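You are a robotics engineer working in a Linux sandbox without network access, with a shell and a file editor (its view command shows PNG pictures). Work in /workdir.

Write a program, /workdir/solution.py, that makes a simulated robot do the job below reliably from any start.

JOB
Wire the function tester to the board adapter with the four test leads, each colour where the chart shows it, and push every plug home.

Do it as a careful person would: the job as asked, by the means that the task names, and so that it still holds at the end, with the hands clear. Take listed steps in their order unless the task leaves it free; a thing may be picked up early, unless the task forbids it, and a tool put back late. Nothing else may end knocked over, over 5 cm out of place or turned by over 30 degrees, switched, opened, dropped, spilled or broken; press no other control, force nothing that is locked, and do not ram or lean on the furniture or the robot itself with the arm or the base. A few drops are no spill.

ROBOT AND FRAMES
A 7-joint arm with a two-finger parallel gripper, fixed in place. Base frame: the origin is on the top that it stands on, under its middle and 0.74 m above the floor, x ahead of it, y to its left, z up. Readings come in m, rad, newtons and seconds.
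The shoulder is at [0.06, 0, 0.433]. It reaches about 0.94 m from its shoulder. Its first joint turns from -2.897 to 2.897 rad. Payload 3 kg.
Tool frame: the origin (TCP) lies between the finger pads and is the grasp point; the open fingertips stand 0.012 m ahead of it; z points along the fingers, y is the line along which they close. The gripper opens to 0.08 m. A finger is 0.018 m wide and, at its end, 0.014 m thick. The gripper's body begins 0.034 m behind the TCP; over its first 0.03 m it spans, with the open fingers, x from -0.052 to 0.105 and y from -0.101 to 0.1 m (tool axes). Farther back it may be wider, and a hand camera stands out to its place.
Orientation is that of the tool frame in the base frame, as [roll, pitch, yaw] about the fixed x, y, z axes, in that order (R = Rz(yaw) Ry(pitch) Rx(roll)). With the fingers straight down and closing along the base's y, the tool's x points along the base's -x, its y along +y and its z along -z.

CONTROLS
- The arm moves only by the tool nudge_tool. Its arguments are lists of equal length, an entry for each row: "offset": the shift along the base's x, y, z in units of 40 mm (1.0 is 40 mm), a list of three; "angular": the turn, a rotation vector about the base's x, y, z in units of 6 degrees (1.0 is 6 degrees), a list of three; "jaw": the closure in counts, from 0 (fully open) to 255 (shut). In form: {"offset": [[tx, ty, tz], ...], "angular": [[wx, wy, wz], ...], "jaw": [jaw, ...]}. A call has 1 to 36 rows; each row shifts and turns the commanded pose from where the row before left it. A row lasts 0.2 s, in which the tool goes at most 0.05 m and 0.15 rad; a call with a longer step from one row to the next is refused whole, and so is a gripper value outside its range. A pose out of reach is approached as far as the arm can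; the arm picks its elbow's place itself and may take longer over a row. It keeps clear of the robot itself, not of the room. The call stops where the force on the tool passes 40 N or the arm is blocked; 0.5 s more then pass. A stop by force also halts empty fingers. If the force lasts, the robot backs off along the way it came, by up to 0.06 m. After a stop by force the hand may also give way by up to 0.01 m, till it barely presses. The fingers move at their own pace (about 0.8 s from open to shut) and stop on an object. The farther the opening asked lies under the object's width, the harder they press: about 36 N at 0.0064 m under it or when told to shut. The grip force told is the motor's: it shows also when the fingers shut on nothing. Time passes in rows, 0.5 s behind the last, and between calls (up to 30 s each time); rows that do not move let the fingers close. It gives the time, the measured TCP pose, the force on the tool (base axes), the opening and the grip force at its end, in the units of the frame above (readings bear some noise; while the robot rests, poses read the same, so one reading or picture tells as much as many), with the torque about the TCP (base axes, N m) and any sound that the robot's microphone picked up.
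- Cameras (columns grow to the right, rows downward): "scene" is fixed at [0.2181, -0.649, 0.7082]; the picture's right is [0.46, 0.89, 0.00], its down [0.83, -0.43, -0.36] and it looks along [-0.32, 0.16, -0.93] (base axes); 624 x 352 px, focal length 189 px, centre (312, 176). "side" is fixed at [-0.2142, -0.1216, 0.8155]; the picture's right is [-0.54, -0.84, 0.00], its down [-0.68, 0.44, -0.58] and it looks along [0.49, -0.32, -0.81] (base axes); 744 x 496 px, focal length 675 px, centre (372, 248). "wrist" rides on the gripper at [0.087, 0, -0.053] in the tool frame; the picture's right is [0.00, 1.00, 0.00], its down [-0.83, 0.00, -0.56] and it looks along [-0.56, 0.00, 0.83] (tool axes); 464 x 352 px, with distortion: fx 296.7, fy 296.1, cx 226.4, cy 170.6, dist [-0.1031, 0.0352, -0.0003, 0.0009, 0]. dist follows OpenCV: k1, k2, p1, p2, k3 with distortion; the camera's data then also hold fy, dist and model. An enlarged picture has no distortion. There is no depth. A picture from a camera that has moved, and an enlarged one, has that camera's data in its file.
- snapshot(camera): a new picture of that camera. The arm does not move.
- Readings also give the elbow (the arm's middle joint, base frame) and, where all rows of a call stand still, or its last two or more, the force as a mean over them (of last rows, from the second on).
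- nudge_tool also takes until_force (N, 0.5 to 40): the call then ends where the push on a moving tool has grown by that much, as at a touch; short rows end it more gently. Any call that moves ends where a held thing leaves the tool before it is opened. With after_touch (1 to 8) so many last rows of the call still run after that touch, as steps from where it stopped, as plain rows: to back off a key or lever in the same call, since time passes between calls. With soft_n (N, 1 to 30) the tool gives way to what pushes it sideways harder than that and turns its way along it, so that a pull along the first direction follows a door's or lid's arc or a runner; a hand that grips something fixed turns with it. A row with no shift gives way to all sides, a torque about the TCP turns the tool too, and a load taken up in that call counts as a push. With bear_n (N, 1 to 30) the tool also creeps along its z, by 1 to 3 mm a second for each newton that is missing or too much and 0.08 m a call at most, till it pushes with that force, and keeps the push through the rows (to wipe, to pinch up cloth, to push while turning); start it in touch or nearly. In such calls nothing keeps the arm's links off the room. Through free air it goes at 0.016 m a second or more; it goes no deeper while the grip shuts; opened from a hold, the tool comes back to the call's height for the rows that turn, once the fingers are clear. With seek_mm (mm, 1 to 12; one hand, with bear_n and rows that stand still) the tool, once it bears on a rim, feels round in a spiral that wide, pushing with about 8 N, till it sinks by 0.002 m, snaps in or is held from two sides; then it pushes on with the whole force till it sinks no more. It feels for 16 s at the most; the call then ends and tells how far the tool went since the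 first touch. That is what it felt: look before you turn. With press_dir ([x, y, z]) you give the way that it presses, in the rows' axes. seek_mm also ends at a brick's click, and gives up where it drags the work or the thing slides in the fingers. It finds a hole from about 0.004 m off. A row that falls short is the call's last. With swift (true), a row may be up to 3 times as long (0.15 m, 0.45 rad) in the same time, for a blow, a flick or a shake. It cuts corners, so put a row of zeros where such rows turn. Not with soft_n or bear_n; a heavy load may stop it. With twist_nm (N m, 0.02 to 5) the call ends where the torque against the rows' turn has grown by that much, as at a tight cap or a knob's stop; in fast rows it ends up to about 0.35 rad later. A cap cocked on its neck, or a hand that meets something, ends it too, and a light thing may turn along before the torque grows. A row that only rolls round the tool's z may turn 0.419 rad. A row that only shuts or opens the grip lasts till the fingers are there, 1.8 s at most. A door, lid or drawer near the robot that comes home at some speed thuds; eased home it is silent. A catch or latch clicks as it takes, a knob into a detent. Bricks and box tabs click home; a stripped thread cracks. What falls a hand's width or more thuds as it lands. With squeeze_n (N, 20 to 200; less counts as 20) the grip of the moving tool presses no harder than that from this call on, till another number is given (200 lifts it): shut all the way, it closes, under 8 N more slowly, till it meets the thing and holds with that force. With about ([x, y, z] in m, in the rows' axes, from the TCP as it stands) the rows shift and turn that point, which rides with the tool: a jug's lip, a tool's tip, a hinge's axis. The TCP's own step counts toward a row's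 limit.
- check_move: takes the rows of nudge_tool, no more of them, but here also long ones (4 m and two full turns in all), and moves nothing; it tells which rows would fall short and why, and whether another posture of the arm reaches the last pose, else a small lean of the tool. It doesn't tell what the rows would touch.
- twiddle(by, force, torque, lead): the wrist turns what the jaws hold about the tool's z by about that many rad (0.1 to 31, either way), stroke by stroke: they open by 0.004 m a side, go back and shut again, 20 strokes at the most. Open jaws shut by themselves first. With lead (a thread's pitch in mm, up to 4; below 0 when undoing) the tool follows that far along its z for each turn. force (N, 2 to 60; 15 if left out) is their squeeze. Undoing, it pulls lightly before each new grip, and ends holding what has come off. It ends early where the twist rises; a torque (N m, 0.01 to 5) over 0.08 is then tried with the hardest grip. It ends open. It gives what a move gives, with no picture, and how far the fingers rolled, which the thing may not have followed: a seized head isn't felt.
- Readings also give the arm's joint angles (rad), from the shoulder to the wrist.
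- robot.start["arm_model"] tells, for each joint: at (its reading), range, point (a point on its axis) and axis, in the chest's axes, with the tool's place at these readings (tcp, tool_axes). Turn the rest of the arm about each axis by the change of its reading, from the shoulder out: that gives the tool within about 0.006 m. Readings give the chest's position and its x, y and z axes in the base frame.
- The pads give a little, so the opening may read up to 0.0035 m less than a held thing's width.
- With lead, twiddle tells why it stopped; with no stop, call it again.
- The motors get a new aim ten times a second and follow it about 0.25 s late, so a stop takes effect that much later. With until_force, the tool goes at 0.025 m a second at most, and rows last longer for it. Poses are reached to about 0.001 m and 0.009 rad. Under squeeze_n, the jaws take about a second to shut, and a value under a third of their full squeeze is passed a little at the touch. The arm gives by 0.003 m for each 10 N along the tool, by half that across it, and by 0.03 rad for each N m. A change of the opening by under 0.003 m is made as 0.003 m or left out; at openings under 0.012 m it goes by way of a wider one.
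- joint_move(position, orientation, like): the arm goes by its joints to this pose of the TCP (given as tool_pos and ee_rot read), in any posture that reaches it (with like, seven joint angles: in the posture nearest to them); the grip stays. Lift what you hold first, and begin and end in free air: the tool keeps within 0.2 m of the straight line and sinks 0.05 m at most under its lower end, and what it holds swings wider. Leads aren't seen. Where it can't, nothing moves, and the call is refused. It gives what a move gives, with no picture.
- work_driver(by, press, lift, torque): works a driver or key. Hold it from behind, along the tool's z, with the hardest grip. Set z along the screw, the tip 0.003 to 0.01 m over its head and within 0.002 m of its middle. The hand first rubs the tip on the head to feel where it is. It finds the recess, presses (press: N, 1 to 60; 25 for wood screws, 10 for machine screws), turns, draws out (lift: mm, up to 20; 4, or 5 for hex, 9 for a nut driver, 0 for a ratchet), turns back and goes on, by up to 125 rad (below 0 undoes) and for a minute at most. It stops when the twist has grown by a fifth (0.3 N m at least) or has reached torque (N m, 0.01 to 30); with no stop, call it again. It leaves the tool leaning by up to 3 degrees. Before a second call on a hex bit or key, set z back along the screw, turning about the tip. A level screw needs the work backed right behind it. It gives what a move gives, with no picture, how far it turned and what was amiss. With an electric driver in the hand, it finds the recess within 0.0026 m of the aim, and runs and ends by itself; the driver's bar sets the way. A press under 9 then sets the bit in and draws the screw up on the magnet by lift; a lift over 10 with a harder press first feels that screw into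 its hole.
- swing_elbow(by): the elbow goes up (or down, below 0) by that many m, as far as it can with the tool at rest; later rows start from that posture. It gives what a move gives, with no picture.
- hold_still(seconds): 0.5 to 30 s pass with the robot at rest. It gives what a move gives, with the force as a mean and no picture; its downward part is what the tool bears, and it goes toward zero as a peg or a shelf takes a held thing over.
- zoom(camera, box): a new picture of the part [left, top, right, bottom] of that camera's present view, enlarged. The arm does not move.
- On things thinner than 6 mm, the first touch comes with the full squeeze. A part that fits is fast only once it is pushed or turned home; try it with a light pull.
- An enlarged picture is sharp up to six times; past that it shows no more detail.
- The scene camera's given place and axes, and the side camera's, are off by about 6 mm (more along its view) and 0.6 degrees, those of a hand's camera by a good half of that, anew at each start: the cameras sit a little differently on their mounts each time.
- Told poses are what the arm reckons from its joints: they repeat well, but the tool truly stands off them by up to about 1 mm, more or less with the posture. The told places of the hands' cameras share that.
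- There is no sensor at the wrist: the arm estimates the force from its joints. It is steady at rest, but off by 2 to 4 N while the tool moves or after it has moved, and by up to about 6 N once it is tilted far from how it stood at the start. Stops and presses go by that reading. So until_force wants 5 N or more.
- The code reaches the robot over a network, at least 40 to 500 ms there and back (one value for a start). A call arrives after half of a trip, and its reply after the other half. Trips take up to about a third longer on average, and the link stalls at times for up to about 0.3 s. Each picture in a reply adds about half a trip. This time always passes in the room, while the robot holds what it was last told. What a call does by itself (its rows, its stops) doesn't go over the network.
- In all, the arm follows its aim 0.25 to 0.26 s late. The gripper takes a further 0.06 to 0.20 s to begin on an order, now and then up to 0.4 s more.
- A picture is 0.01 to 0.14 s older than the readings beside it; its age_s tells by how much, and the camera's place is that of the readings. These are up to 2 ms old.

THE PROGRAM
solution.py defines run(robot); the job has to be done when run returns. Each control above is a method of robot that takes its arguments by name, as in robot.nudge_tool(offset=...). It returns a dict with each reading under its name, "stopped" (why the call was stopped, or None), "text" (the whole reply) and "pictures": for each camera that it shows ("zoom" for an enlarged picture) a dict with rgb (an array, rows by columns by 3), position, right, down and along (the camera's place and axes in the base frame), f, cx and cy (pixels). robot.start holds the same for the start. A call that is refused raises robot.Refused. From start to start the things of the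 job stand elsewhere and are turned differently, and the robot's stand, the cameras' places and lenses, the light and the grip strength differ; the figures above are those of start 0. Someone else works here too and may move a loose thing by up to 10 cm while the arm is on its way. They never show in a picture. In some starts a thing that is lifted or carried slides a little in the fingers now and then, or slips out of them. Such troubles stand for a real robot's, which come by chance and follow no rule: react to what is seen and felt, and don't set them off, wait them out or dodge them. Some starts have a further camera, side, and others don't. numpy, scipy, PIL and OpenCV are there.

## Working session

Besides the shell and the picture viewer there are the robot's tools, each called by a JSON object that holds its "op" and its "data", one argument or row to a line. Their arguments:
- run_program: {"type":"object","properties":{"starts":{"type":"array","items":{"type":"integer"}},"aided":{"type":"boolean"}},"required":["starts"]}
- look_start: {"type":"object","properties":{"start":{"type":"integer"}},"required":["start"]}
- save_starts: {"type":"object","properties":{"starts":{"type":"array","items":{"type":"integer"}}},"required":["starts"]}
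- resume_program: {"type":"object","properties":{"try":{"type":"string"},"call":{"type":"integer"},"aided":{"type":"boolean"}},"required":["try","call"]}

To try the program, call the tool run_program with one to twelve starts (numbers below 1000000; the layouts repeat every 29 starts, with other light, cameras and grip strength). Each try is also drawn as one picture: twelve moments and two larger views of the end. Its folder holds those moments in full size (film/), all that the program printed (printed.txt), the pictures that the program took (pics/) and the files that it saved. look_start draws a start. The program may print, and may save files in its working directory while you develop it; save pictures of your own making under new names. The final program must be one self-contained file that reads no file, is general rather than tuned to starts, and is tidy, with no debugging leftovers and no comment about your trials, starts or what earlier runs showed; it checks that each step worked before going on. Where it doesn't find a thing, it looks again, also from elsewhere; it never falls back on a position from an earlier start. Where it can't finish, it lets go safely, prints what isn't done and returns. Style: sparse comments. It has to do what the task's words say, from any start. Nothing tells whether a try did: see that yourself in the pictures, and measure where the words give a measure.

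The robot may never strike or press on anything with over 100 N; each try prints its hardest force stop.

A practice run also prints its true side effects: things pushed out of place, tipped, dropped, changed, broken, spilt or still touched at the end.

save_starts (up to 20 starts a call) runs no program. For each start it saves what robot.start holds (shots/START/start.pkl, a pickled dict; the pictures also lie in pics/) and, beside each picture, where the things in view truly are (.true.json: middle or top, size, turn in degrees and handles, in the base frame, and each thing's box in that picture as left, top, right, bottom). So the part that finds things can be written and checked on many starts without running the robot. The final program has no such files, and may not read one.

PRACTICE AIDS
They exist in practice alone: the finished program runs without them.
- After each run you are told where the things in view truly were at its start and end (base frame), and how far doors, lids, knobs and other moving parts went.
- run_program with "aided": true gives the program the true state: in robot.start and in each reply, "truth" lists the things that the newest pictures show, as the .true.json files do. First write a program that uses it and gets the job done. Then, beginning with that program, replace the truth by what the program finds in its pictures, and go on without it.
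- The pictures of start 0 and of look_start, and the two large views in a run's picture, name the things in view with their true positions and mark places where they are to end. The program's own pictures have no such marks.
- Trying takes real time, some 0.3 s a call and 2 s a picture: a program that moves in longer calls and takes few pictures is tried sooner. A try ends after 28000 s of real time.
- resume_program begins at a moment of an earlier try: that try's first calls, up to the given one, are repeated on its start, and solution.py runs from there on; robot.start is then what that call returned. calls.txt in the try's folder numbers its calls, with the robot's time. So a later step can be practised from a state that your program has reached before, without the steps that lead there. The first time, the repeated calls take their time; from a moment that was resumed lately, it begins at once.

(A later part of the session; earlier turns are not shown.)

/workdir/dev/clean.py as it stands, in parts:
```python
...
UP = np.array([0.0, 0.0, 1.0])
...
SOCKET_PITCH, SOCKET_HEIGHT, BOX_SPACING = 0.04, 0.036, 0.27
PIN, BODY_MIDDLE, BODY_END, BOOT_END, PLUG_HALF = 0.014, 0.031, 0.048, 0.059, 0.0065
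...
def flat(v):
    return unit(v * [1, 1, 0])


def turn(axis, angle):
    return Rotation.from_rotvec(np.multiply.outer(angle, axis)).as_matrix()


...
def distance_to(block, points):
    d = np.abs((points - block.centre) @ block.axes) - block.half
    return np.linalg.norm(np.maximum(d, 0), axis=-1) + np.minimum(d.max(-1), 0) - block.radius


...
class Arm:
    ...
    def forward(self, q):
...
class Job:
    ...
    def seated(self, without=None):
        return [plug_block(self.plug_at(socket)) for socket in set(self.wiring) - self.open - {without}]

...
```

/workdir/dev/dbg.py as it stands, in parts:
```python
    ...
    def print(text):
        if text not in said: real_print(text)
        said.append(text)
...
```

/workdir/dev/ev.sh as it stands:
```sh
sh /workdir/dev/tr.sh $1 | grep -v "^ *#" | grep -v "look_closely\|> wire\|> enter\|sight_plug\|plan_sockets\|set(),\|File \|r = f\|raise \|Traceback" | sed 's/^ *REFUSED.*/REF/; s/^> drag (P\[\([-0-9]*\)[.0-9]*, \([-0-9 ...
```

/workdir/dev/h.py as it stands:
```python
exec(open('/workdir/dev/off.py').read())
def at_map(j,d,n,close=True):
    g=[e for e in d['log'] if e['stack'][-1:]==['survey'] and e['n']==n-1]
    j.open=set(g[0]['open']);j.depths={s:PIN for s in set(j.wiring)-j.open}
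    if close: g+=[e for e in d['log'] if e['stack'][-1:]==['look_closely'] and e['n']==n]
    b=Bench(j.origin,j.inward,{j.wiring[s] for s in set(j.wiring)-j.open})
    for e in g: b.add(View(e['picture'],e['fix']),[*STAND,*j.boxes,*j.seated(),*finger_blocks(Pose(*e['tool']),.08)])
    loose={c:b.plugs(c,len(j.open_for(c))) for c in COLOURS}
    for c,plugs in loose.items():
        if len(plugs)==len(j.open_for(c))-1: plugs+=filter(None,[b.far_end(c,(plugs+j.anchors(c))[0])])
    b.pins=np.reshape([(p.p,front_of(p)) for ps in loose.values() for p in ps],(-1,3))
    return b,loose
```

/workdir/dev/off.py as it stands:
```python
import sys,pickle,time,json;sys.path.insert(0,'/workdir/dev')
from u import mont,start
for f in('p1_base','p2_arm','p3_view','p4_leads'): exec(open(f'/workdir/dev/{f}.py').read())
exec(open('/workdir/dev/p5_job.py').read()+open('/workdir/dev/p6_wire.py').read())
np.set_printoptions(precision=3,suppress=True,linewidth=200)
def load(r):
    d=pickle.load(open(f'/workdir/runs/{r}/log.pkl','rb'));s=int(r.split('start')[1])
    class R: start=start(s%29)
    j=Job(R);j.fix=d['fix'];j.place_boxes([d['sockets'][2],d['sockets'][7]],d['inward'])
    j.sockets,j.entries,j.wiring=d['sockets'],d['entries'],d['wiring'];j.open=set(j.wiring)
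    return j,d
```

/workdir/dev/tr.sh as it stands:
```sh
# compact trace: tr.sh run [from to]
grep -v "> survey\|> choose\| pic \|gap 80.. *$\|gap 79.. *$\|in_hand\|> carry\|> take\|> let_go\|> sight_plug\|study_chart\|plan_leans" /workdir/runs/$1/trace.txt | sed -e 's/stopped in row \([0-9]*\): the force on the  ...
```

{"op": "run_program", "data": {
  "starts": [175,206,185,186,188,190,195,196,197,199,201,178]
}}

```text
start 175: the program ran to its end; ended at 892 s after 588 calls; force stops 0; side effects: none; picture: runs/036_start175/film.png
truly, at the start (base frame, m): red test lead middle [0.179, -0.523, 0.003]; red test plug middle [0.217, -0.378, 0.007], turned -36.0 degrees; red test plug middle [0.306, -0.443, 0.007], turned -36.0 degrees; black test lead middle [0.034, -0.241, 0.003]; black test plug middle [0.153, -0.148, 0.007], turned -73.0 degrees; black test plug middle [0.184, -0.253, 0.007], turned -73.0 degrees; yellow test lead middle [0.36, -0.615, 0.003]; yellow test plug middle [0.493, -0.547, 0.007], turned -84.0 degrees; yellow test plug middle [0.504, -0.656, 0.007], turned -84.0 degrees; blue test lead middle [0.095, -0.38, 0.003]; blue test plug middle [0.138, -0.236, 0.007], turned -38.0 degrees; blue test plug middle [0.224, -0.303, 0.007], turned -38.0 degrees; wiring chart middle [0.581, -0.216, 0.133], turned -45.0 degrees
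truly, at the end (base frame, m): red test lead middle [0.255, -0.376, 0.014]; red test plug middle [0.223, -0.181, 0.036], turned -44.0 degrees; red test plug middle [0.442, -0.4, 0.036], turned -45.0 degrees; black test lead middle [0.303, -0.401, 0.02]; black test plug middle [0.498, -0.457, 0.036], turned -45.0 degrees; black test plug middle [0.251, -0.209, 0.036], turned -45.0 degrees; yellow test lead middle [0.262, -0.415, 0.019]; yellow test plug middle [0.307, -0.266, 0.036], turned -45.0 degrees; yellow test plug middle [0.413, -0.372, 0.036], turned -45.0 degrees; blue test lead middle [0.344, -0.467, 0.033]; blue test plug middle [0.526, -0.485, 0.036], turned -45.0 degrees; blue test plug middle [0.336, -0.294, 0.036], turned -45.0 degrees; wiring chart middle [0.581, -0.216, 0.133], turned -45.0 degrees
Done: all plugs are home.
END open set() time 891.6 calls 588 setbacks 1 drags 5

start 206: the program ran to its end; ended at 1459 s after 858 calls; force stops 0; side effects: none; picture: runs/036_start206/film.png
truly, at the start (base frame, m): red test lead middle [0.281, -0.622, 0.004]; red test plug middle [0.283, -0.465, 0.007], turned -19.0 degrees; red test plug middle [0.379, -0.517, 0.007], turned -23.0 degrees; black test lead middle [0.087, -0.419, 0.004]; black test plug middle [0.144, -0.28, 0.007], turned -44.0 degrees; black test plug middle [0.224, -0.356, 0.007], turned -44.0 degrees; yellow test lead middle [0.386, -0.679, 0.004]; yellow test plug middle [0.445, -0.541, 0.007], turned -44.0 degrees; yellow test plug middle [0.524, -0.618, 0.007], turned -45.0 degrees; blue test lead middle [0.169, -0.448, 0.003]; blue test plug middle [0.207, -0.303, 0.007], turned -36.0 degrees; blue test plug middle [0.296, -0.367, 0.007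], turned -36.0 degrees
truly, at the end (base frame, m): red test lead middle [0.254, -0.362, 0.032]; red test plug middle [0.442, -0.4, 0.036], turned -45.0 degrees; red test plug middle [0.222, -0.181, 0.036], turned -45.0 degrees; black test lead middle [0.298, -0.402, 0.017]; black test plug middle [0.251, -0.209, 0.036], turned -45.0 degrees; black test plug middle [0.498, -0.456, 0.036], turned -45.0 degrees; yellow test lead middle [0.254, -0.401, 0.024]; yellow test plug middle [0.413, -0.372, 0.036], turned 75.0 degrees; yellow test plug middle [0.307, -0.266, 0.036], turned -45.0 degrees; blue test lead middle [0.395, -0.448, 0.021]; blue test plug middle [0.527, -0.485, 0.036], turned -48.0 degrees; blue test plug middle [0.336, -0.294, 0.036], turned -32.0 degrees; wiring chart middle [0.556, -0.173, 0.133], turned -45.0 degrees
Trying again: the hand was stopped on its way.
Trying again: the cable was not caught.
Trying again: the pin did not find the socket.
Trying again: the fingers did not get round the plug.
Done: all plugs are home.
END open set() time 1458.1 calls 858 setbacks 7 drags 205

start 185: the program ran to its end; ended at 1063 s after 634 calls; force stops 0; side effects: none; picture: runs/036_start185/film.png
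truly, at the start (base frame, m): red test lead middle [0.276, -0.532, 0.003]; red test plug middle [0.348, -0.404, 0.007], turned -65.0 degrees; red test plug middle [0.393, -0.504, 0.007], turned -65.0 degrees; black test lead middle [0.07, -0.448, 0.003]; black test plug middle [0.148, -0.319, 0.007], turned -52.0 degrees; black test plug middle [0.215, -0.407, 0.007], turned -53.0 degrees; yellow test lead middle [0.319, -0.701, 0.003]; yellow test plug middle [0.304, -0.552, 0.007], turned -15.0 degrees; yellow test plug middle [0.41, -0.582, 0.007], turned -16.0 degrees; blue test lead middle [0.18, -0.421, 0.003]; blue test plug middle [0.225, -0.278, 0.007], turned -39.0 degrees; blue test plug middle [0.311, -0.347, 0.007], turned -39.0 degrees; wiring chart middle [0.517, -0.142, 0.133], turned -46.0 degrees
truly, at the end (base frame, m): red test lead middle [0.27, -0.375, 0.017]; red test plug middle [0.222, -0.181, 0.036], turned -45.0 degrees; red test plug middle [0.441, -0.4, 0.036], turned -45.0 degrees; black test lead middle [0.302, -0.41, 0.018]; black test plug middle [0.251, -0.209, 0.036], turned -45.0 degrees; black test plug middle [0.498, -0.456, 0.036], turned -45.0 degrees; yellow test lead middle [0.286, -0.43, 0.014]; yellow test plug middle [0.307, -0.266, 0.036], turned -45.0 degrees; yellow test plug middle [0.413, -0.372, 0.036], turned -45.0 degrees; blue test lead middle [0.33, -0.445, 0.017]; blue test plug middle [0.336, -0.294, 0.036], turned -45.0 degrees; blue test plug middle [0.526, -0.485, 0.036], turned -45.0 degrees; wiring chart middle [0.517, -0.142, 0.133], turned -46.0 degrees
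Trying again: the cable was not caught.
Done: all plugs are home.
END open set() time 1062.4 calls 634 setbacks 2 drags 8

start 186: the program ran to its end; ended at 921 s after 596 calls; force stops 0; side effects: none; picture: runs/036_start186/film.png
truly, at the start (base frame, m): red test lead middle [0.23, -0.598, 0.003]; red test plug middle [0.251, -0.45, 0.007], turned -30.0 degrees; red test plug middle [0.347, -0.504, 0.007], turned -30.0 degrees; black test lead middle [0.081, -0.355, 0.004]; black test plug middle [0.089, -0.205, 0.007], turned -30.0 degrees; black test plug middle [0.192, -0.251, 0.007], turned -24.0 degrees; yellow test lead middle [0.368, -0.671, 0.003]; yellow test plug middle [0.446, -0.542, 0.007], turned -52.0 degrees; yellow test plug middle [0.513, -0.629, 0.007], turned -52.0 degrees; blue test lead middle [0.04, -0.354, 0.004]; blue test plug middle [0.13, -0.236, 0.007], turned -57.0 degrees; blue test plug middle [0.188, -0.325, 0.007], turned -58.0 degrees
truly, at the end (base frame, m): red test lead middle [0.248, -0.371, 0.017]; red test plug middle [0.222, -0.181, 0.036], turned -45.0 degrees; red test plug middle [0.442, -0.4, 0.036], turned -45.0 degrees; black test lead middle [0.303, -0.411, 0.02]; black test plug middle [0.498, -0.456, 0.036], turned 135.0 degrees; black test plug middle [0.251, -0.209, 0.036], turned 135.0 degrees; yellow test lead middle [0.303, -0.437, 0.018]; yellow test plug middle [0.307, -0.266, 0.036], turned -45.0 degrees; yellow test plug middle [0.413, -0.372, 0.036], turned -45.0 degrees; blue test lead middle [0.341, -0.458, 0.028]; blue test plug middle [0.526, -0.485, 0.036], turned -45.0 degrees; blue test plug middle [0.336, -0.294, 0.036], turned -45.0 degrees; wiring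 chart middle [0.547, -0.16, 0.133], turned -45.0 degrees
Trying again: no way was found for the plug.
Done: all plugs are home.
END open set() time 920.6 calls 596 setbacks 2 drags 102

start 188: the program ran to its end; ended at 1235 s after 645 calls; force stops 0; side effects: none; picture: runs/036_start188/film.png
truly, at the start (base frame, m): red test lead middle [0.306, -0.263, 0.003]; red test plug middle [0.18, -0.345, 0.007], turned 102.0 degrees; red test plug middle [0.158, -0.238, 0.007], turned 101.0 degrees; black test lead middle [0.264, -0.613, 0.003]; black test plug middle [0.167, -0.728, 0.007], turned 118.0 degrees; black test plug middle [0.115, -0.631, 0.007], turned 118.0 degrees; yellow test lead middle [0.244, -0.208, 0.004]; yellow test plug middle [0.1, -0.167, 0.007], turned 53.0 degrees; yellow test plug middle [0.167, -0.079, 0.007], turned 52.0 degrees; blue test lead middle [0.311, -0.466, 0.003]; blue test plug middle [0.193, -0.559, 0.007], turned 107.0 degrees; blue test plug middle [0.161, -0.454, 0.007], turned 107.0 degrees; wiring chart middle [-0.169, -0.395, 0.133], turned 89.0 degrees
truly, at the end (base frame, m): red test lead middle [0.183, -0.459, 0.015]; red test plug middle [0.071, -0.615, 0.036], turned 90.0 degrees; red test plug middle [0.071, -0.305, 0.036], turned 90.0 degrees; black test lead middle [0.169, -0.403, 0.022]; black test plug middle [0.071, -0.225, 0.036], turned 90.0 degrees; black test plug middle [0.071, -0.575, 0.036], turned 90.0 degrees; yellow test lead middle [0.179, -0.404, 0.032]; yellow test plug middle [0.071, -0.495, 0.036], turned 90.0 degrees; yellow test plug middle [0.071, -0.345, 0.036], turned 90.0 degrees; blue test lead middle [0.194, -0.312, 0.015]; blue test plug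 middle [0.071, -0.455, 0.036], turned 90.0 degrees; blue test plug middle [0.071, -0.185, 0.036], turned 90.0 degrees; wiring chart middle [-0.169, -0.395, 0.133], turned 89.0 degrees
Trying again: the plug was not reached.
Done: all plugs are home.
END open set() time 1233.7 calls 645 setbacks 3 drags 5

start 190: the program ran to its end; ended at 901 s after 501 calls; force stops 0; side effects: none; picture: runs/036_start190/film.png
truly, at the start (base frame, m): red test lead middle [0.287, -0.397, 0.004]; red test plug middle [0.162, -0.481, 0.007], turned 104.0 degrees; red test plug middle [0.138, -0.373, 0.007], turned 101.0 degrees; black test lead middle [0.281, -0.698, 0.003]; black test plug middle [0.143, -0.759, 0.007], turned 93.0 degrees; black test plug middle [0.138, -0.649, 0.007], turned 93.0 degrees; yellow test lead middle [0.258, -0.331, 0.003]; yellow test plug middle [0.108, -0.317, 0.007], turned 65.0 degrees; yellow test plug middle [0.158, -0.219, 0.007], turned 66.0 degrees; blue test lead middle [0.333, -0.47, 0.004]; blue test plug middle [0.18, -0.529, 0.007], turned 93.0 degrees; blue test plug middle [0.207, -0.413, 0.007], turned 94.0 degrees; wiring chart middle [-0.172, -0.4, 0.133], turned 90.0 degrees
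truly, at the end (base frame, m): red test lead middle [0.183, -0.457, 0.013]; red test plug middle [0.07, -0.615, 0.036], turned 90.0 degrees; red test plug middle [0.07, -0.305, 0.036], turned 90.0 degrees; black test lead middle [0.172, -0.405, 0.021]; black test plug middle [0.07, -0.225, 0.036], turned 90.0 degrees; black test plug middle [0.07, -0.575, 0.036], turned 91.0 degrees; yellow test lead middle [0.201, -0.394, 0.017]; yellow test plug middle [0.07, -0.495, 0.036], turned 90.0 degrees; yellow test plug middle [0.07, -0.345, 0.036], turned 90.0 degrees; blue test lead middle [0.192, -0.33, 0.014]; blue test plug middle [0.07, -0.455, 0.036], turned 90.0 degrees; blue test plug middle [0.071, -0.185, 0.036], turned 89.0 degrees; wiring chart middle [-0.172, -0.4, 0.133], turned 90.0 degrees
Done: all plugs are home.
END open set() time 899.8 calls 501 setbacks 1 drags 2

start 195: the program ran to its end; ended at 826 s after 521 calls; force stops 0; side effects: none; picture: runs/036_start195/film.png
truly, at the start (base frame, m): red test lead middle [0.105, -0.433, 0.005]; red test plug middle [0.236, -0.36, 0.007], turned -84.0 degrees; red test plug middle [0.252, -0.476, 0.007], turned -85.0 degrees; black test lead middle [0.193, -0.414, 0.004]; black test plug middle [0.182, -0.265, 0.007], turned -16.0 degrees; black test plug middle [0.287, -0.297, 0.007], turned -18.0 degrees; yellow test lead middle [0.283, -0.665, 0.002]; yellow test plug middle [0.326, -0.521, 0.007], turned -38.0 degrees; yellow test plug middle [0.413, -0.588, 0.007], turned -38.0 degrees; blue test lead middle [0.161, -0.45, 0.005]; blue test plug middle [0.206, -0.307, 0.007], turned -41.0 degrees; blue test plug middle [0.294, -0.379, 0.007], turned -39.0 degrees
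truly, at the end (base frame, m): red test lead middle [0.272, -0.337, 0.019]; red test plug middle [0.441, -0.4, 0.036], turned -45.0 degrees; red test plug middle [0.223, -0.181, 0.036], turned -44.0 degrees; black test lead middle [0.297, -0.391, 0.02]; black test plug middle [0.251, -0.209, 0.036], turned -45.0 degrees; black test plug middle [0.498, -0.456, 0.036], turned -45.0 degrees; yellow test lead middle [0.303, -0.416, 0.017]; yellow test plug middle [0.413, -0.372, 0.036], turned -45.0 degrees; yellow test plug middle [0.307, -0.266, 0.036], turned -45.0 degrees; blue test lead middle [0.357, -0.444, 0.024]; blue test plug middle [0.526, -0.485, 0.036], turned -45.0 degrees; blue test plug middle [0.336, -0.294, 0.036], turned -45.0 degrees; wiring chart middle [0.534, -0.151, 0.133], turned -45.0 degrees
Done: all plugs are home.
END open set() time 825.4 calls 521 setbacks 1 drags 3

start 196: the program ran to its end; ended at 811 s after 545 calls; force stops 0; side effects: none; picture: runs/036_start196/film.png
truly, at the start (base frame, m): red test lead middle [0.194, -0.42, 0.005]; red test plug middle [0.291, -0.31, 0.007], turned -66.0 degrees; red test plug middle [0.353, -0.417, 0.007], turned -70.0 degrees; black test lead middle [0.051, -0.288, 0.003]; black test plug middle [0.1, -0.146, 0.007], turned -41.0 degrees; black test plug middle [0.184, -0.217, 0.007], turned -41.0 degrees; yellow test lead middle [0.37, -0.653, 0.003]; yellow test plug middle [0.478, -0.548, 0.007], turned -67.0 degrees; yellow test plug middle [0.52, -0.649, 0.007], turned -67.0 degrees; blue test lead middle [0.197, -0.449, 0.003]; blue test plug middle [0.227, -0.302, 0.007], turned -32.0 degrees; blue test plug middle [0.318, -0.362, 0.007], turned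 -34.0 degrees; wiring chart middle [0.547, -0.16, 0.133], turned -45.0 degrees
truly, at the end (base frame, m): red test lead middle [0.251, -0.373, 0.014]; red test plug middle [0.222, -0.181, 0.036], turned -45.0 degrees; red test plug middle [0.442, -0.4, 0.036], turned -45.0 degrees; black test lead middle [0.301, -0.409, 0.019]; black test plug middle [0.251, -0.209, 0.036], turned -45.0 degrees; black test plug middle [0.498, -0.456, 0.036], turned -45.0 degrees; yellow test lead middle [0.304, -0.399, 0.02]; yellow test plug middle [0.413, -0.372, 0.036], turned -45.0 degrees; yellow test plug middle [0.307, -0.266, 0.036], turned -45.0 degrees; blue test lead middle [0.333, -0.448, 0.014]; blue test plug middle [0.336, -0.294, 0.036], turned -45.0 degrees; blue test plug middle [0.526, -0.485, 0.036], turned -45.0 degrees; wiring chart middle [0.547, -0.16, 0.133], turned -45.0 degrees
Done: all plugs are home.
END open set() time 811.0 calls 545 setbacks 1 drags 4

start 197: the program ran to its end; ended at 758 s after 513 calls; force stops 0; side effects: none; picture: runs/036_start197/film.png
truly, at the start (base frame, m): red test lead middle [0.334, -0.265, 0.004]; red test plug middle [0.235, -0.379, 0.007], turned 118.0 degrees; red test plug middle [0.186, -0.283, 0.007], turned 116.0 degrees; black test lead middle [0.29, -0.663, 0.003]; black test plug middle [0.162, -0.741, 0.007], turned 100.0 degrees; black test plug middle [0.142, -0.633, 0.007], turned 100.0 degrees; yellow test lead middle [0.311, -0.199, 0.004]; yellow test plug middle [0.163, -0.215, 0.007], turned 78.0 degrees; yellow test plug middle [0.188, -0.11, 0.007], turned 76.0 degrees; blue test lead middle [0.284, -0.468, 0.003]; blue test plug middle [0.169, -0.564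, 0.007], turned 108.0 degrees; blue test plug middle [0.134, -0.459, 0.007], turned 108.0 degrees; wiring chart middle [-0.171, -0.4, 0.133], turned 90.0 degrees
truly, at the end (base frame, m): red test lead middle [0.175, -0.445, 0.026]; red test plug middle [0.07, -0.305, 0.036], turned 90.0 degrees; red test plug middle [0.07, -0.615, 0.036], turned 91.0 degrees; black test lead middle [0.175, -0.403, 0.017]; black test plug middle [0.07, -0.575, 0.036], turned 90.0 degrees; black test plug middle [0.071, -0.225, 0.036], turned 90.0 degrees; yellow test lead middle [0.197, -0.401, 0.019]; yellow test plug middle [0.07, -0.345, 0.036], turned 90.0 degrees; yellow test plug middle [0.07, -0.495, 0.036], turned 90.0 degrees; blue test lead middle [0.191, -0.336, 0.016]; blue test plug middle [0.07, -0.455, 0.036], turned 90.0 degrees; blue test plug middle [0.071, -0.185, 0.036], turned 90.0 degrees; wiring chart middle [-0.171, -0.4, 0.133], turned 90.0 degrees
Trying again: the plug was not reached.
Done: all plugs are home.
END open set() time 757.4 calls 513 setbacks 2 drags 1

start 199: the program ran to its end; ended at 720 s after 497 calls; force stops 0; side effects: none; picture: runs/036_start199/film.png
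truly, at the start (base frame, m): red test lead middle [0.132, -0.484, 0.003]; red test plug middle [0.22, -0.367, 0.007], turned -59.0 degrees; red test plug middle [0.284, -0.457, 0.007], turned -60.0 degrees; black test lead middle [0.129, -0.369, 0.005]; black test plug middle [0.173, -0.243, 0.007], turned -26.0 degrees; black test plug middle [0.271, -0.292, 0.007], turned -29.0 degrees; yellow test lead middle [0.339, -0.654, 0.003]; yellow test plug middle [0.463, -0.57, 0.007], turned -77.0 degrees; yellow test plug middle [0.487, -0.677, 0.007], turned -77.0 degrees; blue test lead middle [0.181, -0.384, 0.003]; blue test plug middle [0.236, -0.244, 0.007], turned -43.0 degrees; blue test plug middle [0.317, -0.319, 0.007], turned -43.0 degrees; wiring chart middle [0.508, -0.123, 0.133], turned -45.0 degrees
truly, at the end (base frame, m): red test lead middle [0.251, -0.373, 0.015]; red test plug middle [0.222, -0.181, 0.036], turned -45.0 degrees; red test plug middle [0.442, -0.4, 0.036], turned -45.0 degrees; black test lead middle [0.297, -0.402, 0.017]; black test plug middle [0.251, -0.209, 0.036], turned -45.0 degrees; black test plug middle [0.498, -0.456, 0.036], turned -45.0 degrees; yellow test lead middle [0.293, -0.43, 0.017]; yellow test plug middle [0.307, -0.265, 0.036], turned -45.0 degrees; yellow test plug middle [0.413, -0.372, 0.036], turned -45.0 degrees; blue test lead middle [0.334, -0.461, 0.02]; blue test plug middle [0.526, -0.485, 0.036], turned -45.0 degrees; blue test plug middle [0.336, -0.294, 0.036], turned -45.0 degrees; wiring chart middle [0.508, -0.123, 0.133], turned -45.0 degrees
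Done: all plugs are home.
END open set() time 719.7 calls 497 setbacks 1 drags 2

start 201: the program ran to its end; ended at 911 s after 499 calls; force stops 0; side effects: none; picture: runs/036_start201/film.png
truly, at the start (base frame, m): red test lead middle [0.358, -0.495, 0.004]; red test plug middle [0.214, -0.479, 0.007], turned 57.0 degrees; red test plug middle [0.251, -0.389, 0.009], turned 68.0 degrees; black test lead middle [0.234, -0.708, 0.003]; black test plug middle [0.084, -0.699, 0.007], turned 65.0 degrees; black test plug middle [0.13, -0.599, 0.007], turned 65.0 degrees; yellow test lead middle [0.342, -0.182, 0.003]; yellow test plug middle [0.268, -0.312, 0.007], turned 129.0 degrees; yellow test plug middle [0.199, -0.226, 0.007], turned 129.0 degrees; blue test lead middle [0.264, -0.46, 0.003]; blue test plug middle [0.115, -0.496, 0.007], turned 82.0 degrees; blue test plug middle [0.136, -0.388, 0.007], turned 85.0 degrees
truly, at the end (base frame, m): red test lead middle [0.154, -0.448, 0.03]; red test plug middle [0.071, -0.305, 0.036], turned 90.0 degrees; red test plug middle [0.07, -0.615, 0.036], turned 91.0 degrees; black test lead middle [0.171, -0.401, 0.022]; black test plug middle [0.07, -0.225, 0.036], turned 90.0 degrees; black test plug middle [0.07, -0.575, 0.036], turned 91.0 degrees; yellow test lead middle [0.205, -0.405, 0.013]; yellow test plug middle [0.07, -0.495, 0.036], turned 90.0 degrees; yellow test plug middle [0.07, -0.345, 0.036], turned 90.0 degrees; blue test lead middle [0.194, -0.322, 0.015]; blue test plug middle [0.07, -0.455, 0.036], turned 90.0 degrees; blue test plug middle [0.07, -0.185, 0.036], turned 90.0 degrees; wiring chart middle [-0.165, -0.411, 0.133], turned 90.0 degrees
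Done: all plugs are home.
END open set() time 910.1 calls 499 setbacks 1 drags 2

start 178: the program ran to its end; ended at 949 s after 580 calls; force stops 0; side effects: none; picture: runs/036_start178/film.png
truly, at the start (base frame, m): red test lead middle [0.213, -0.578, 0.003]; red test plug middle [0.2, -0.423, 0.007], turned -12.0 degrees; red test plug middle [0.298, -0.463, 0.007], turned -16.0 degrees; black test lead middle [0.023, -0.329, 0.003]; black test plug middle [0.08, -0.19, 0.007], turned -44.0 degrees; black test plug middle [0.16, -0.266, 0.007], turned -44.0 degrees; yellow test lead middle [0.276, -0.658, 0.004]; yellow test plug middle [0.343, -0.523, 0.007], turned -46.0 degrees; yellow test plug middle [0.409, -0.598, 0.007], turned -45.0 degrees; blue test lead middle [0.232, -0.428, 0.003]; blue test plug middle [0.275, -0.284, 0.007], turned -38.0 degrees; blue test plug middle [0.362, -0.352, 0.007], turned -38.0 degrees; wiring chart middle [0.544, -0.17, 0.133], turned -44.0 degrees
truly, at the end (base frame, m): red test lead middle [0.292, -0.37, 0.023]; red test plug middle [0.442, -0.4, 0.037], turned -45.0 degrees; red test plug middle [0.222, -0.181, 0.036], turned -45.0 degrees; black test lead middle [0.304, -0.408, 0.023]; black test plug middle [0.498, -0.456, 0.036], turned -45.0 degrees; black test plug middle [0.251, -0.209, 0.036], turned -45.0 degrees; yellow test lead middle [0.309, -0.423, 0.016]; yellow test plug middle [0.413, -0.372, 0.036], turned -45.0 degrees; yellow test plug middle [0.307, -0.266, 0.036], turned -45.0 degrees; blue test lead middle [0.336, -0.453, 0.015]; blue test plug middle [0.336, -0.294, 0.036], turned -45.0 degrees; blue test plug middle [0.526, -0.485, 0.036], turned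 -45.0 degrees; wiring chart middle [0.544, -0.17, 0.133], turned -44.0 degrees
Trying again: no way was found for the plug.
Done: all plugs are home.
END open set() time 948.0 calls 580 setbacks 3 drags 3
```

```bash
cd /workdir/dev; for s in 206 178 186 188 197; do echo "== $s"; sh ev.sh 036_start$s | sed 's/depths.*//' | paste -sd'|' | cut -c1-2200; done; ls ../runs/036_start206/film | head -20; grep depths ../runs/036_start206/trace.txt | tail -4
```

```text
== 206
| 1 con6 294,-439 0 | 2 con8 246,-333 0 | 3 con4 226,-278 0 h20.3 0.024,0,0.04,0 | 4 con1 131,-337 0 h20.3 0.024,0,0.04,0 | 5 drag 370,-563 by -0.14,0.0 0 | 6 con3 548,-603 0 | 7 drag 259,-570 by 0.054,-0.129 0 | 8 con5 412,-695 0 h20.3 0.024,0,-0.03,0 | 9 con0 392,-571 0 | 10 con9 311,-340 0 h20.3 0.024,0,0.04,0 ! the hand was stopped on its way | 11 drag 308,-386 by -0.035,-0.035 0 ! the cable was not caught | 12 drag 304,-406 by 0.075,0.0 0 ! the cable was not caught | 13 con9 309,-313 0 h20.3 0.024,-0.022,-0.03,0 ! the pin did not find the socket | 14 UNPLUG4 132,-501 | 15 con9 132,-497 0 | 16 drag 454,-519 by -0.077,-0.185 0 ! the cable was not caught | 17 UNPLUG5 -69,-257 | 18 con4 204,-347 0 h22.6 0.018,0,0,5.5 ! the fingers did not get round the plug | 19 con4 197,-367 0 h22.6 0.018,0,0,5.5 | 20 con4 332,-304 0 | 21 con5 -11,-293 0 
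== 178
| 1 con5 365,-500 0 | 2 con9 381,-330 0 | 3 drag 271,-567 by 0.14,0.0 0 CLEARING x | 4 drag 255,-606 by 0.141,-0.141 0 CLEARING x | 5 con4 284,-364 0 | 6 con3 565,-598 0 h20.3 0.024,0,-0.03,0 | 7 con0 382,-473 0 h20.3 0.024,0,0.04,0 | 8 con1 184,-243 0 | 9 con6 248,-440 0 h22.6 0.024,0,0,3 | 10 con8 105,-166 0.2 ! no way was found for the plug | 11 con8 97,-160 0 ! no way was found for the plug | 12 drag 56,-227 by -0.099,-0.099 0 | 13 con8 -60,-236 0 
== 186
| 1 con4 215,-311 0 h22.6 0.024,0,0,0 | 2 drag 174,-300 by 0.046,-0.019 0 CLEARING x | 3 con0 266,-427 0 | 4 con6 373,-503 0 | 5 con3 468,-523 0 | 6 con5 503,-617 0 h20.3 0.024,0,-0.03,0 | 7 con9 157,-219 0 h20.3 0.024,0,-0.03,0 ! no way was found for the plug | 8 con9 155,-215 0 | 9 con8 197,-357 0 h22.6 0.024,0,0,3 | 10 UNPLUG3 59,-364 | 11 drag 264,-333 by -0.029,-0.069 0 | 12 con1 234,-301 0 | 13 con3 41,-379 0 
== 188
| 1 drag 220,-122 by 0.129,-0.054 0 CLEARING x | 2 drag 141,-199 by 0.1,0.0 0 CLEARING x | 3 drag 226,-229 by -0.029,-0.069 0 CLEARING x | 4 con9 131,-462 0 | 5 con4 181,-577 0 | 6 con1 85,-643 0 | 7 con8 140,-739 0 | 8 con3 192,-118 0 REF+ ! the plug was not reached | 9 con3 192,-118 0 REF+ ! the plug was not reached | 10 drag 225,-191 by 0.046,-0.019 0 REF | 11 con3 241,-126 0 | 12 con6 113,-312 0.2 h20.3 0.024,0,0.04,0 | 13 con5 302,-151 0 h20.3 0.024,0,-0.03,0 | 14 drag 229,-454 by 0.129,-0.054 0 | 15 con0 238,-446 0 
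== 197
| 1 con5 133,-205 0 REF+ | 2 drag 278,-356 by 0.092,0.038 0 CLEARING x | 3 con9 105,-465 0 | 4 con4 156,-575 0 | 5 con8 110,-637 0 | 6 con1 195,-633 0 | 7 con3 159,-94 0 h20.3 0.024,0,-0.03,0 REF+ ! the plug was not reached | 8 con3 159,-94 0 h20.3 0.024,0,-0.03,0 | 9 con6 300,-356 0 | 10 con0 171,-390 0 h20.3 0.024,0,0.04,0 
00_0s.png
01_51s.png
02_90s.png
03_153s.png
04_218s.png
05_340s.png
06_481s.png
07_700s.png
08_824s.png
09_1019s.png
10_1190s.png
11_1459s.png
  depths {1: 13.6, 3: 13.2, 0: 13.8, 4: 13.4} set()
  depths {6: 13.8, 8: 14.2, 9: 13.8, 5: 13.8} set()
  depths {1: 13.8, 3: 13.4, 0: 13.8, 4: 13.4} set()
  depths {6: 14.0, 8: 14.2, 9: 13.8, 5: 13.8} set()
```

View /workdir/runs/036_start206/film.png

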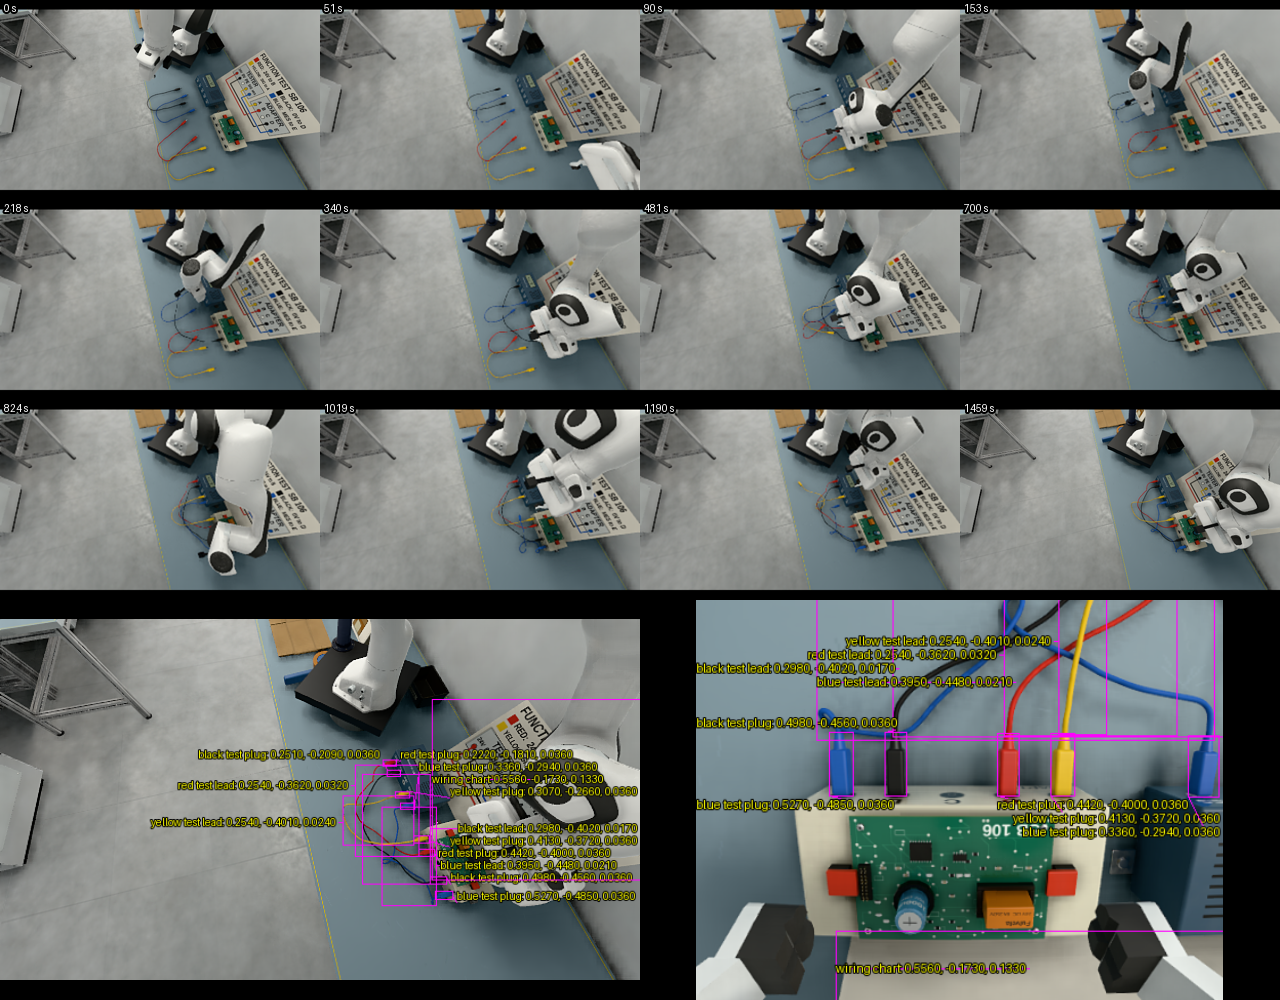

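```bash
cd /workdir/dev; cat maps.py; python maps.py 036_start206 1 3 4 5 10 13; grep -A14 "> connect (9" ../runs/036_start206/trace.txt | cut -c1-190 | head -16
```

```text
import sys,cv2,numpy as np
sys.path.insert(0,'/workdir/dev')
from u import mont
r=sys.argv[1];L=[]
for k in sys.argv[2:]:
    im=cv2.imread(f'/workdir/runs/{r}/map{int(k):02d}.png')[50:470,100:940].copy();cv2.putText(im,k,(5,410),0,1,(0,0,0),2)
    L.append(cv2.resize(im,None,fx=.6,fy=.6,interpolation=cv2.INTER_AREA))
mont(L,3,'/workdir/v/m.png',rgb=False)
> connect (9,(P[311.7, -340.7, 6.5],0,P[-32.5, 0.0, 20.3],0.024,0,0.04,0),[-1.238, 0.537, 0.18, 2.372, 0.3, 0.458, -2.579])
  > take 
       #384 t650 nudge  [ 337.7 -333.7  159.9] F [ 3.5 -0.9  0.2] gap 24.0  
    > sight_plug (blue,P[311.7, -340.7, 6.5],(0.004,0.004,0,0,0,0.1),0.07)
         pic 69
      < sight_plug (P[310.8, -338.7, 6.5],0.9556)
       #389 t657 nudge  [ 298.9 -374.1   41.7] F [-0.4 -1.  -1.5] gap 24.0  
       #390 t659 nudge {'until_force': 8} [ 298.6 -373.5   16.3] F [-0.6 -0.4 -0.9] gap 24.0  
       #391 t660 nudge  [ 298.7 -373.5   16.3] F [-0.5 -0.6 -0.9] gap 12.2  
       #392 t663 nudge {'until_force': 12} [ 311.  -336.6   24. ] F [-1. -3. -1.] gap 12.2  
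       #393 t665 nudge {'until_force': 12} [ 311.1 -336.    41.7] F [ 0.7 -0.5 -4.9] gap 12.2 stopped in row 6: the force on the tool changed by as much as was aske 
       ! the hand was stopped on its way [-1.229  0.665  0.23   2.402  0.283  0.293 -2.553]
> let_go 
     #394 t666 nudge  [ 312.1 -336.    81.6] F [ 1.1 -1.  -0.8] gap 12.4  
  > carry 
--
```

View /workdir/v/m.png

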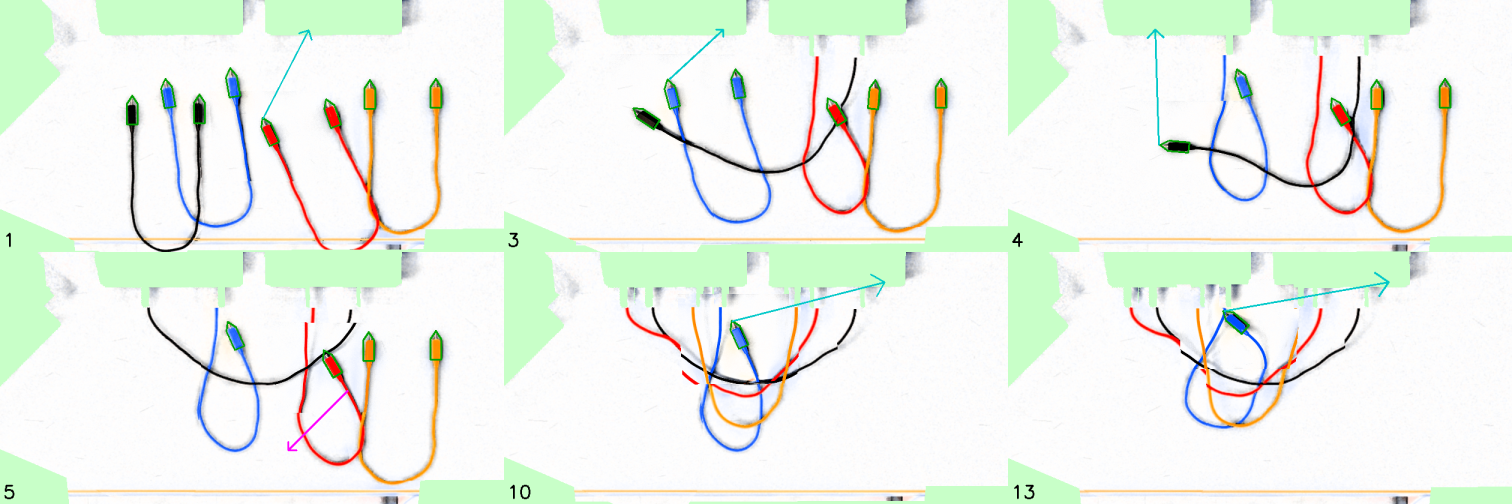

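```bash
cd /workdir/dev; cat > t55.py <<'EOF'
exec(open('/workdir/dev/h.py').read())
import glob,os
n=0
for r in sorted(glob.glob('/workdir/runs/02[1-9]_start*')+glob.glob('/workdir/runs/03*_start*')):
    name=os.path.basename(r)
    if not os.path.exists(r+'/log.pkl'): continue
    L=open(r+'/trace.txt').read().split('\n');j=None;mp=0
    for i,l in enumerate(L):
        if 'MAP' in l: mp=int(l.split()[1])
        m=re.match(r'> connect \((\d),\(P(\[[^]]*\]),([-0-9.]*),P\[[^]]*\],([^)]*)\),(\[[^]]*\])\)$',l)
        if not m: continue
        if j is None:
            try: j,d=load(name)
            except Exception as e: break
        g=[e for e in d['log'] if e['stack'][-1:]==['survey'] and e['n']==mp-1]
        if not g: continue
        j.open=set(g[0]['open'])
        q=np.array(json.loads(m[5]));p=np.array(json.loads(m[2]))/1000;skew=float(m[3]);gap,landing,draw,risk=map(float,m[4].split(','))
        R=j.arm.forward(q)[0].R[0];ax=turn(UP,-skew)@flat(R[:,2])
        k=next((k for k in range(i,len(L)) if '> carry' in L[k] or '!' in L[k]),i)
        stopped='hand was stopped' in L[k]
        fixed=j.seated()+j.boxes[:2]
        def clr(by): 
            f=np.linspace(p+(min(by,0)-PIN)*ax,p+by*ax,6)+(SOCKET_HEIGHT-PLUG_HALF)*UP
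            return min(distance_to(b,f).min() for b in fixed)
        n+=1
        if stopped or clr(draw)<.01: print(name,mp,m[1],m[2],'draw',draw,'risk',risk,f'clear {clr(draw):.4f} at0 {clr(0):.4f}',L[k].strip()[:40])
print(n)
EOF
export OMP_NUM_THREADS=1; time python t55.py
```

```text
021_start21 7 4 [345.0, -285.4, 6.5] draw 0.0 risk 0.0 clear 0.0029 at0 0.0029 > carry
023_start68 13 0 [318.1, -357.4, 6.5] draw 0.04 risk 2.5 clear 0.0038 at0 0.0386 > carry
023_start90 8 3 [308.5, -257.1, 6.5] draw 0.0 risk 0.0 clear 0.0086 at0 0.0086 > carry
029_start112 9 0 [405.5, -377.6, 6.5] draw 0.0 risk 5.5 clear -0.0049 at0 -0.0049 ! the fingers did not get round the plug
029_start112 10 0 [405.5, -377.6, 6.5] draw 0.0 risk 5.5 clear -0.0049 at0 -0.0049 ! the fingers did not get round the plug
034_start134 9 4 [332.6, -279.0, 6.5] draw 0.0 risk 0.0 clear 0.0081 at0 0.0081 > carry
034_start170 12 9 [420.1, -406.2, 6.5] draw 0.0 risk 5.5 clear 0.0039 at0 0.0039 ! the fingers did not get round the plug
034_start170 13 9 [420.1, -406.2, 6.5] draw 0.0 risk 5.5 clear 0.0039 at0 0.0039 ! the fingers did not get round the plug
034_start177 8 9 [313.3, -339.4, 6.5] draw 0.04 risk 0.0 clear -0.0038 at0 0.0212 ! the hand was stopped on its way [-1.26
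034_start177 9 9 [317.9, -331.3, 6.5] draw 0.04 risk 0.0 clear -0.0048 at0 0.0123 ! the hand was stopped on its way [-1.20
036_start206 10 9 [311.7, -340.7, 6.5] draw 0.04 risk 0.0 clear -0.0055 at0 0.0230 ! the hand was stopped on its way [-1.22
967
real	0m5.242s
user	0m1.352s
sys	0m2.686s
```

```bash
cd /workdir/dev; sed -n '/MAP 13/,/MAP 14/p' ../runs/036_start206/trace.txt | cut -c1-220; python maps.py 036_start206 14 15 16 17 18 20
```

```text
  MAP 13 
> look_closely 
  < look_closely P[309.5, -313.4, 6.5]
> connect (9,(P[309.5, -313.4, 6.5],0,P[-32.5, 0.0, 20.3],0.024,-0.022,-0.03,0),[-1.175, 0.523, 0.171, 2.391, 0.15, 0.495, -2.729])
  > take 
       #454 t771 nudge  [ 349.5 -310.   159.9] F [ 2.7 -1.3 -0.8] gap 24.6  
    > sight_plug (blue,P[309.5, -313.4, 6.5],(0.004,0.004,0,0,0,0.1),0.07)
         pic 82
      < sight_plug (P[308.5, -304.4, 6.5],0.719)
       #459 t778 nudge  [ 310.4 -371.3   40.9] F [ 1.5 -1.1 -0.3] gap 24.6  
       #460 t781 nudge {'until_force': 8} [ 310.6 -370.4   16.4] F [ 0.8 -0.4 -0.5] gap 24.6  
       #461 t783 nudge {'until_force': 8} [ 309.7 -348.8   15.9] F [ 0.6 -4.9 -2.7] gap 24.6  
       #462 t784 nudge  [ 309.6 -348.9   15.8] F [-0.7 -3.8 -1.8] gap 12.7  
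       #463 t786 nudge {'until_force': 12} [ 310.9 -378.2   24.1] F [ 1.4  1.2 -2.1] gap 12.7  
       #464 t789 nudge {'until_force': 12} [ 310.4 -378.4   81.1] F [ 1.4  0.1 -1.9] gap 12.7  
  > carry 
  > in_hand 
    > sight_plug (blue,P[464.9, -546.6, 58.2],(0.003,0.001,0.003,0,0.1,0),0.04)
         pic 83
      < sight_plug (P[461.4, -550.5, 69.7],0.9991)
    < in_hand P[-24.6, 0.0, 10.5]
  > carry 
  > enter 
       #474 t802 nudge {'until_force': 10} [ 508.5 -502.4   34.7] F [-0.5 -0.2 -0.2] gap 12.4  
       #475 t804 nudge {'until_force': 8} [ 510.8 -500.2   34.9] F [-1.7 -1.5 -0.6] gap 12.4 stopped in row 3: the force on the tool changed by as much as was aske 
       #476 t805 nudge {'until_force': 7} [ 511.  -500.5   34.8] F [-2.5 -2.1 -0.9] gap 12.4 stopped in row 5: the force on the tool changed by as much as was aske 
       #477 t806 nudge  [ 509.2 -502.6   34.3] F [-0.1 -1.2 -3. ] gap 12.4  
       #478 t824 nudge {'seek_mm': 5} [ 512.7 -502.3   39.7] F [-8.7 -3.7 -2.9] gap 12.4  ['the tool went since the first touch: [0.002, -0.0023, 0.005]']
       #479 t825 nudge  [ 512.7 -502.4   39.6] F [-4.1 -0.5 -2.7] gap 12.4  
       ! the pin did not find the socket [-1.07   1.091  0.182  1.443  0.454  0.766 -2.121]
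> let_go 
     #480 t827 nudge  [ 516.6 -499.8   79.7] F [ 0.1 -0.7 -2.5] gap 12.4  
  > carry 
     #485 t836 nudge {'until_force': 8} [ 309.  -348.8   18.5] F [-1.4 -3.3  1.4] gap 12.4  
     #486 t837 nudge  [ 309.6 -348.7   17.4] F [-2.4 -2.2  0.4] gap 17.8  
     #487 t839 nudge  [ 310.7 -374.5   97.6] F [ 0.9 -0.5 -2.4] gap 18.9  
> survey 
     #488 t841 nudge  [ 310.9 -374.5   97.5] F [ 0.7 -0.5 -2.6] gap 79.9  
  MAP 14 
```

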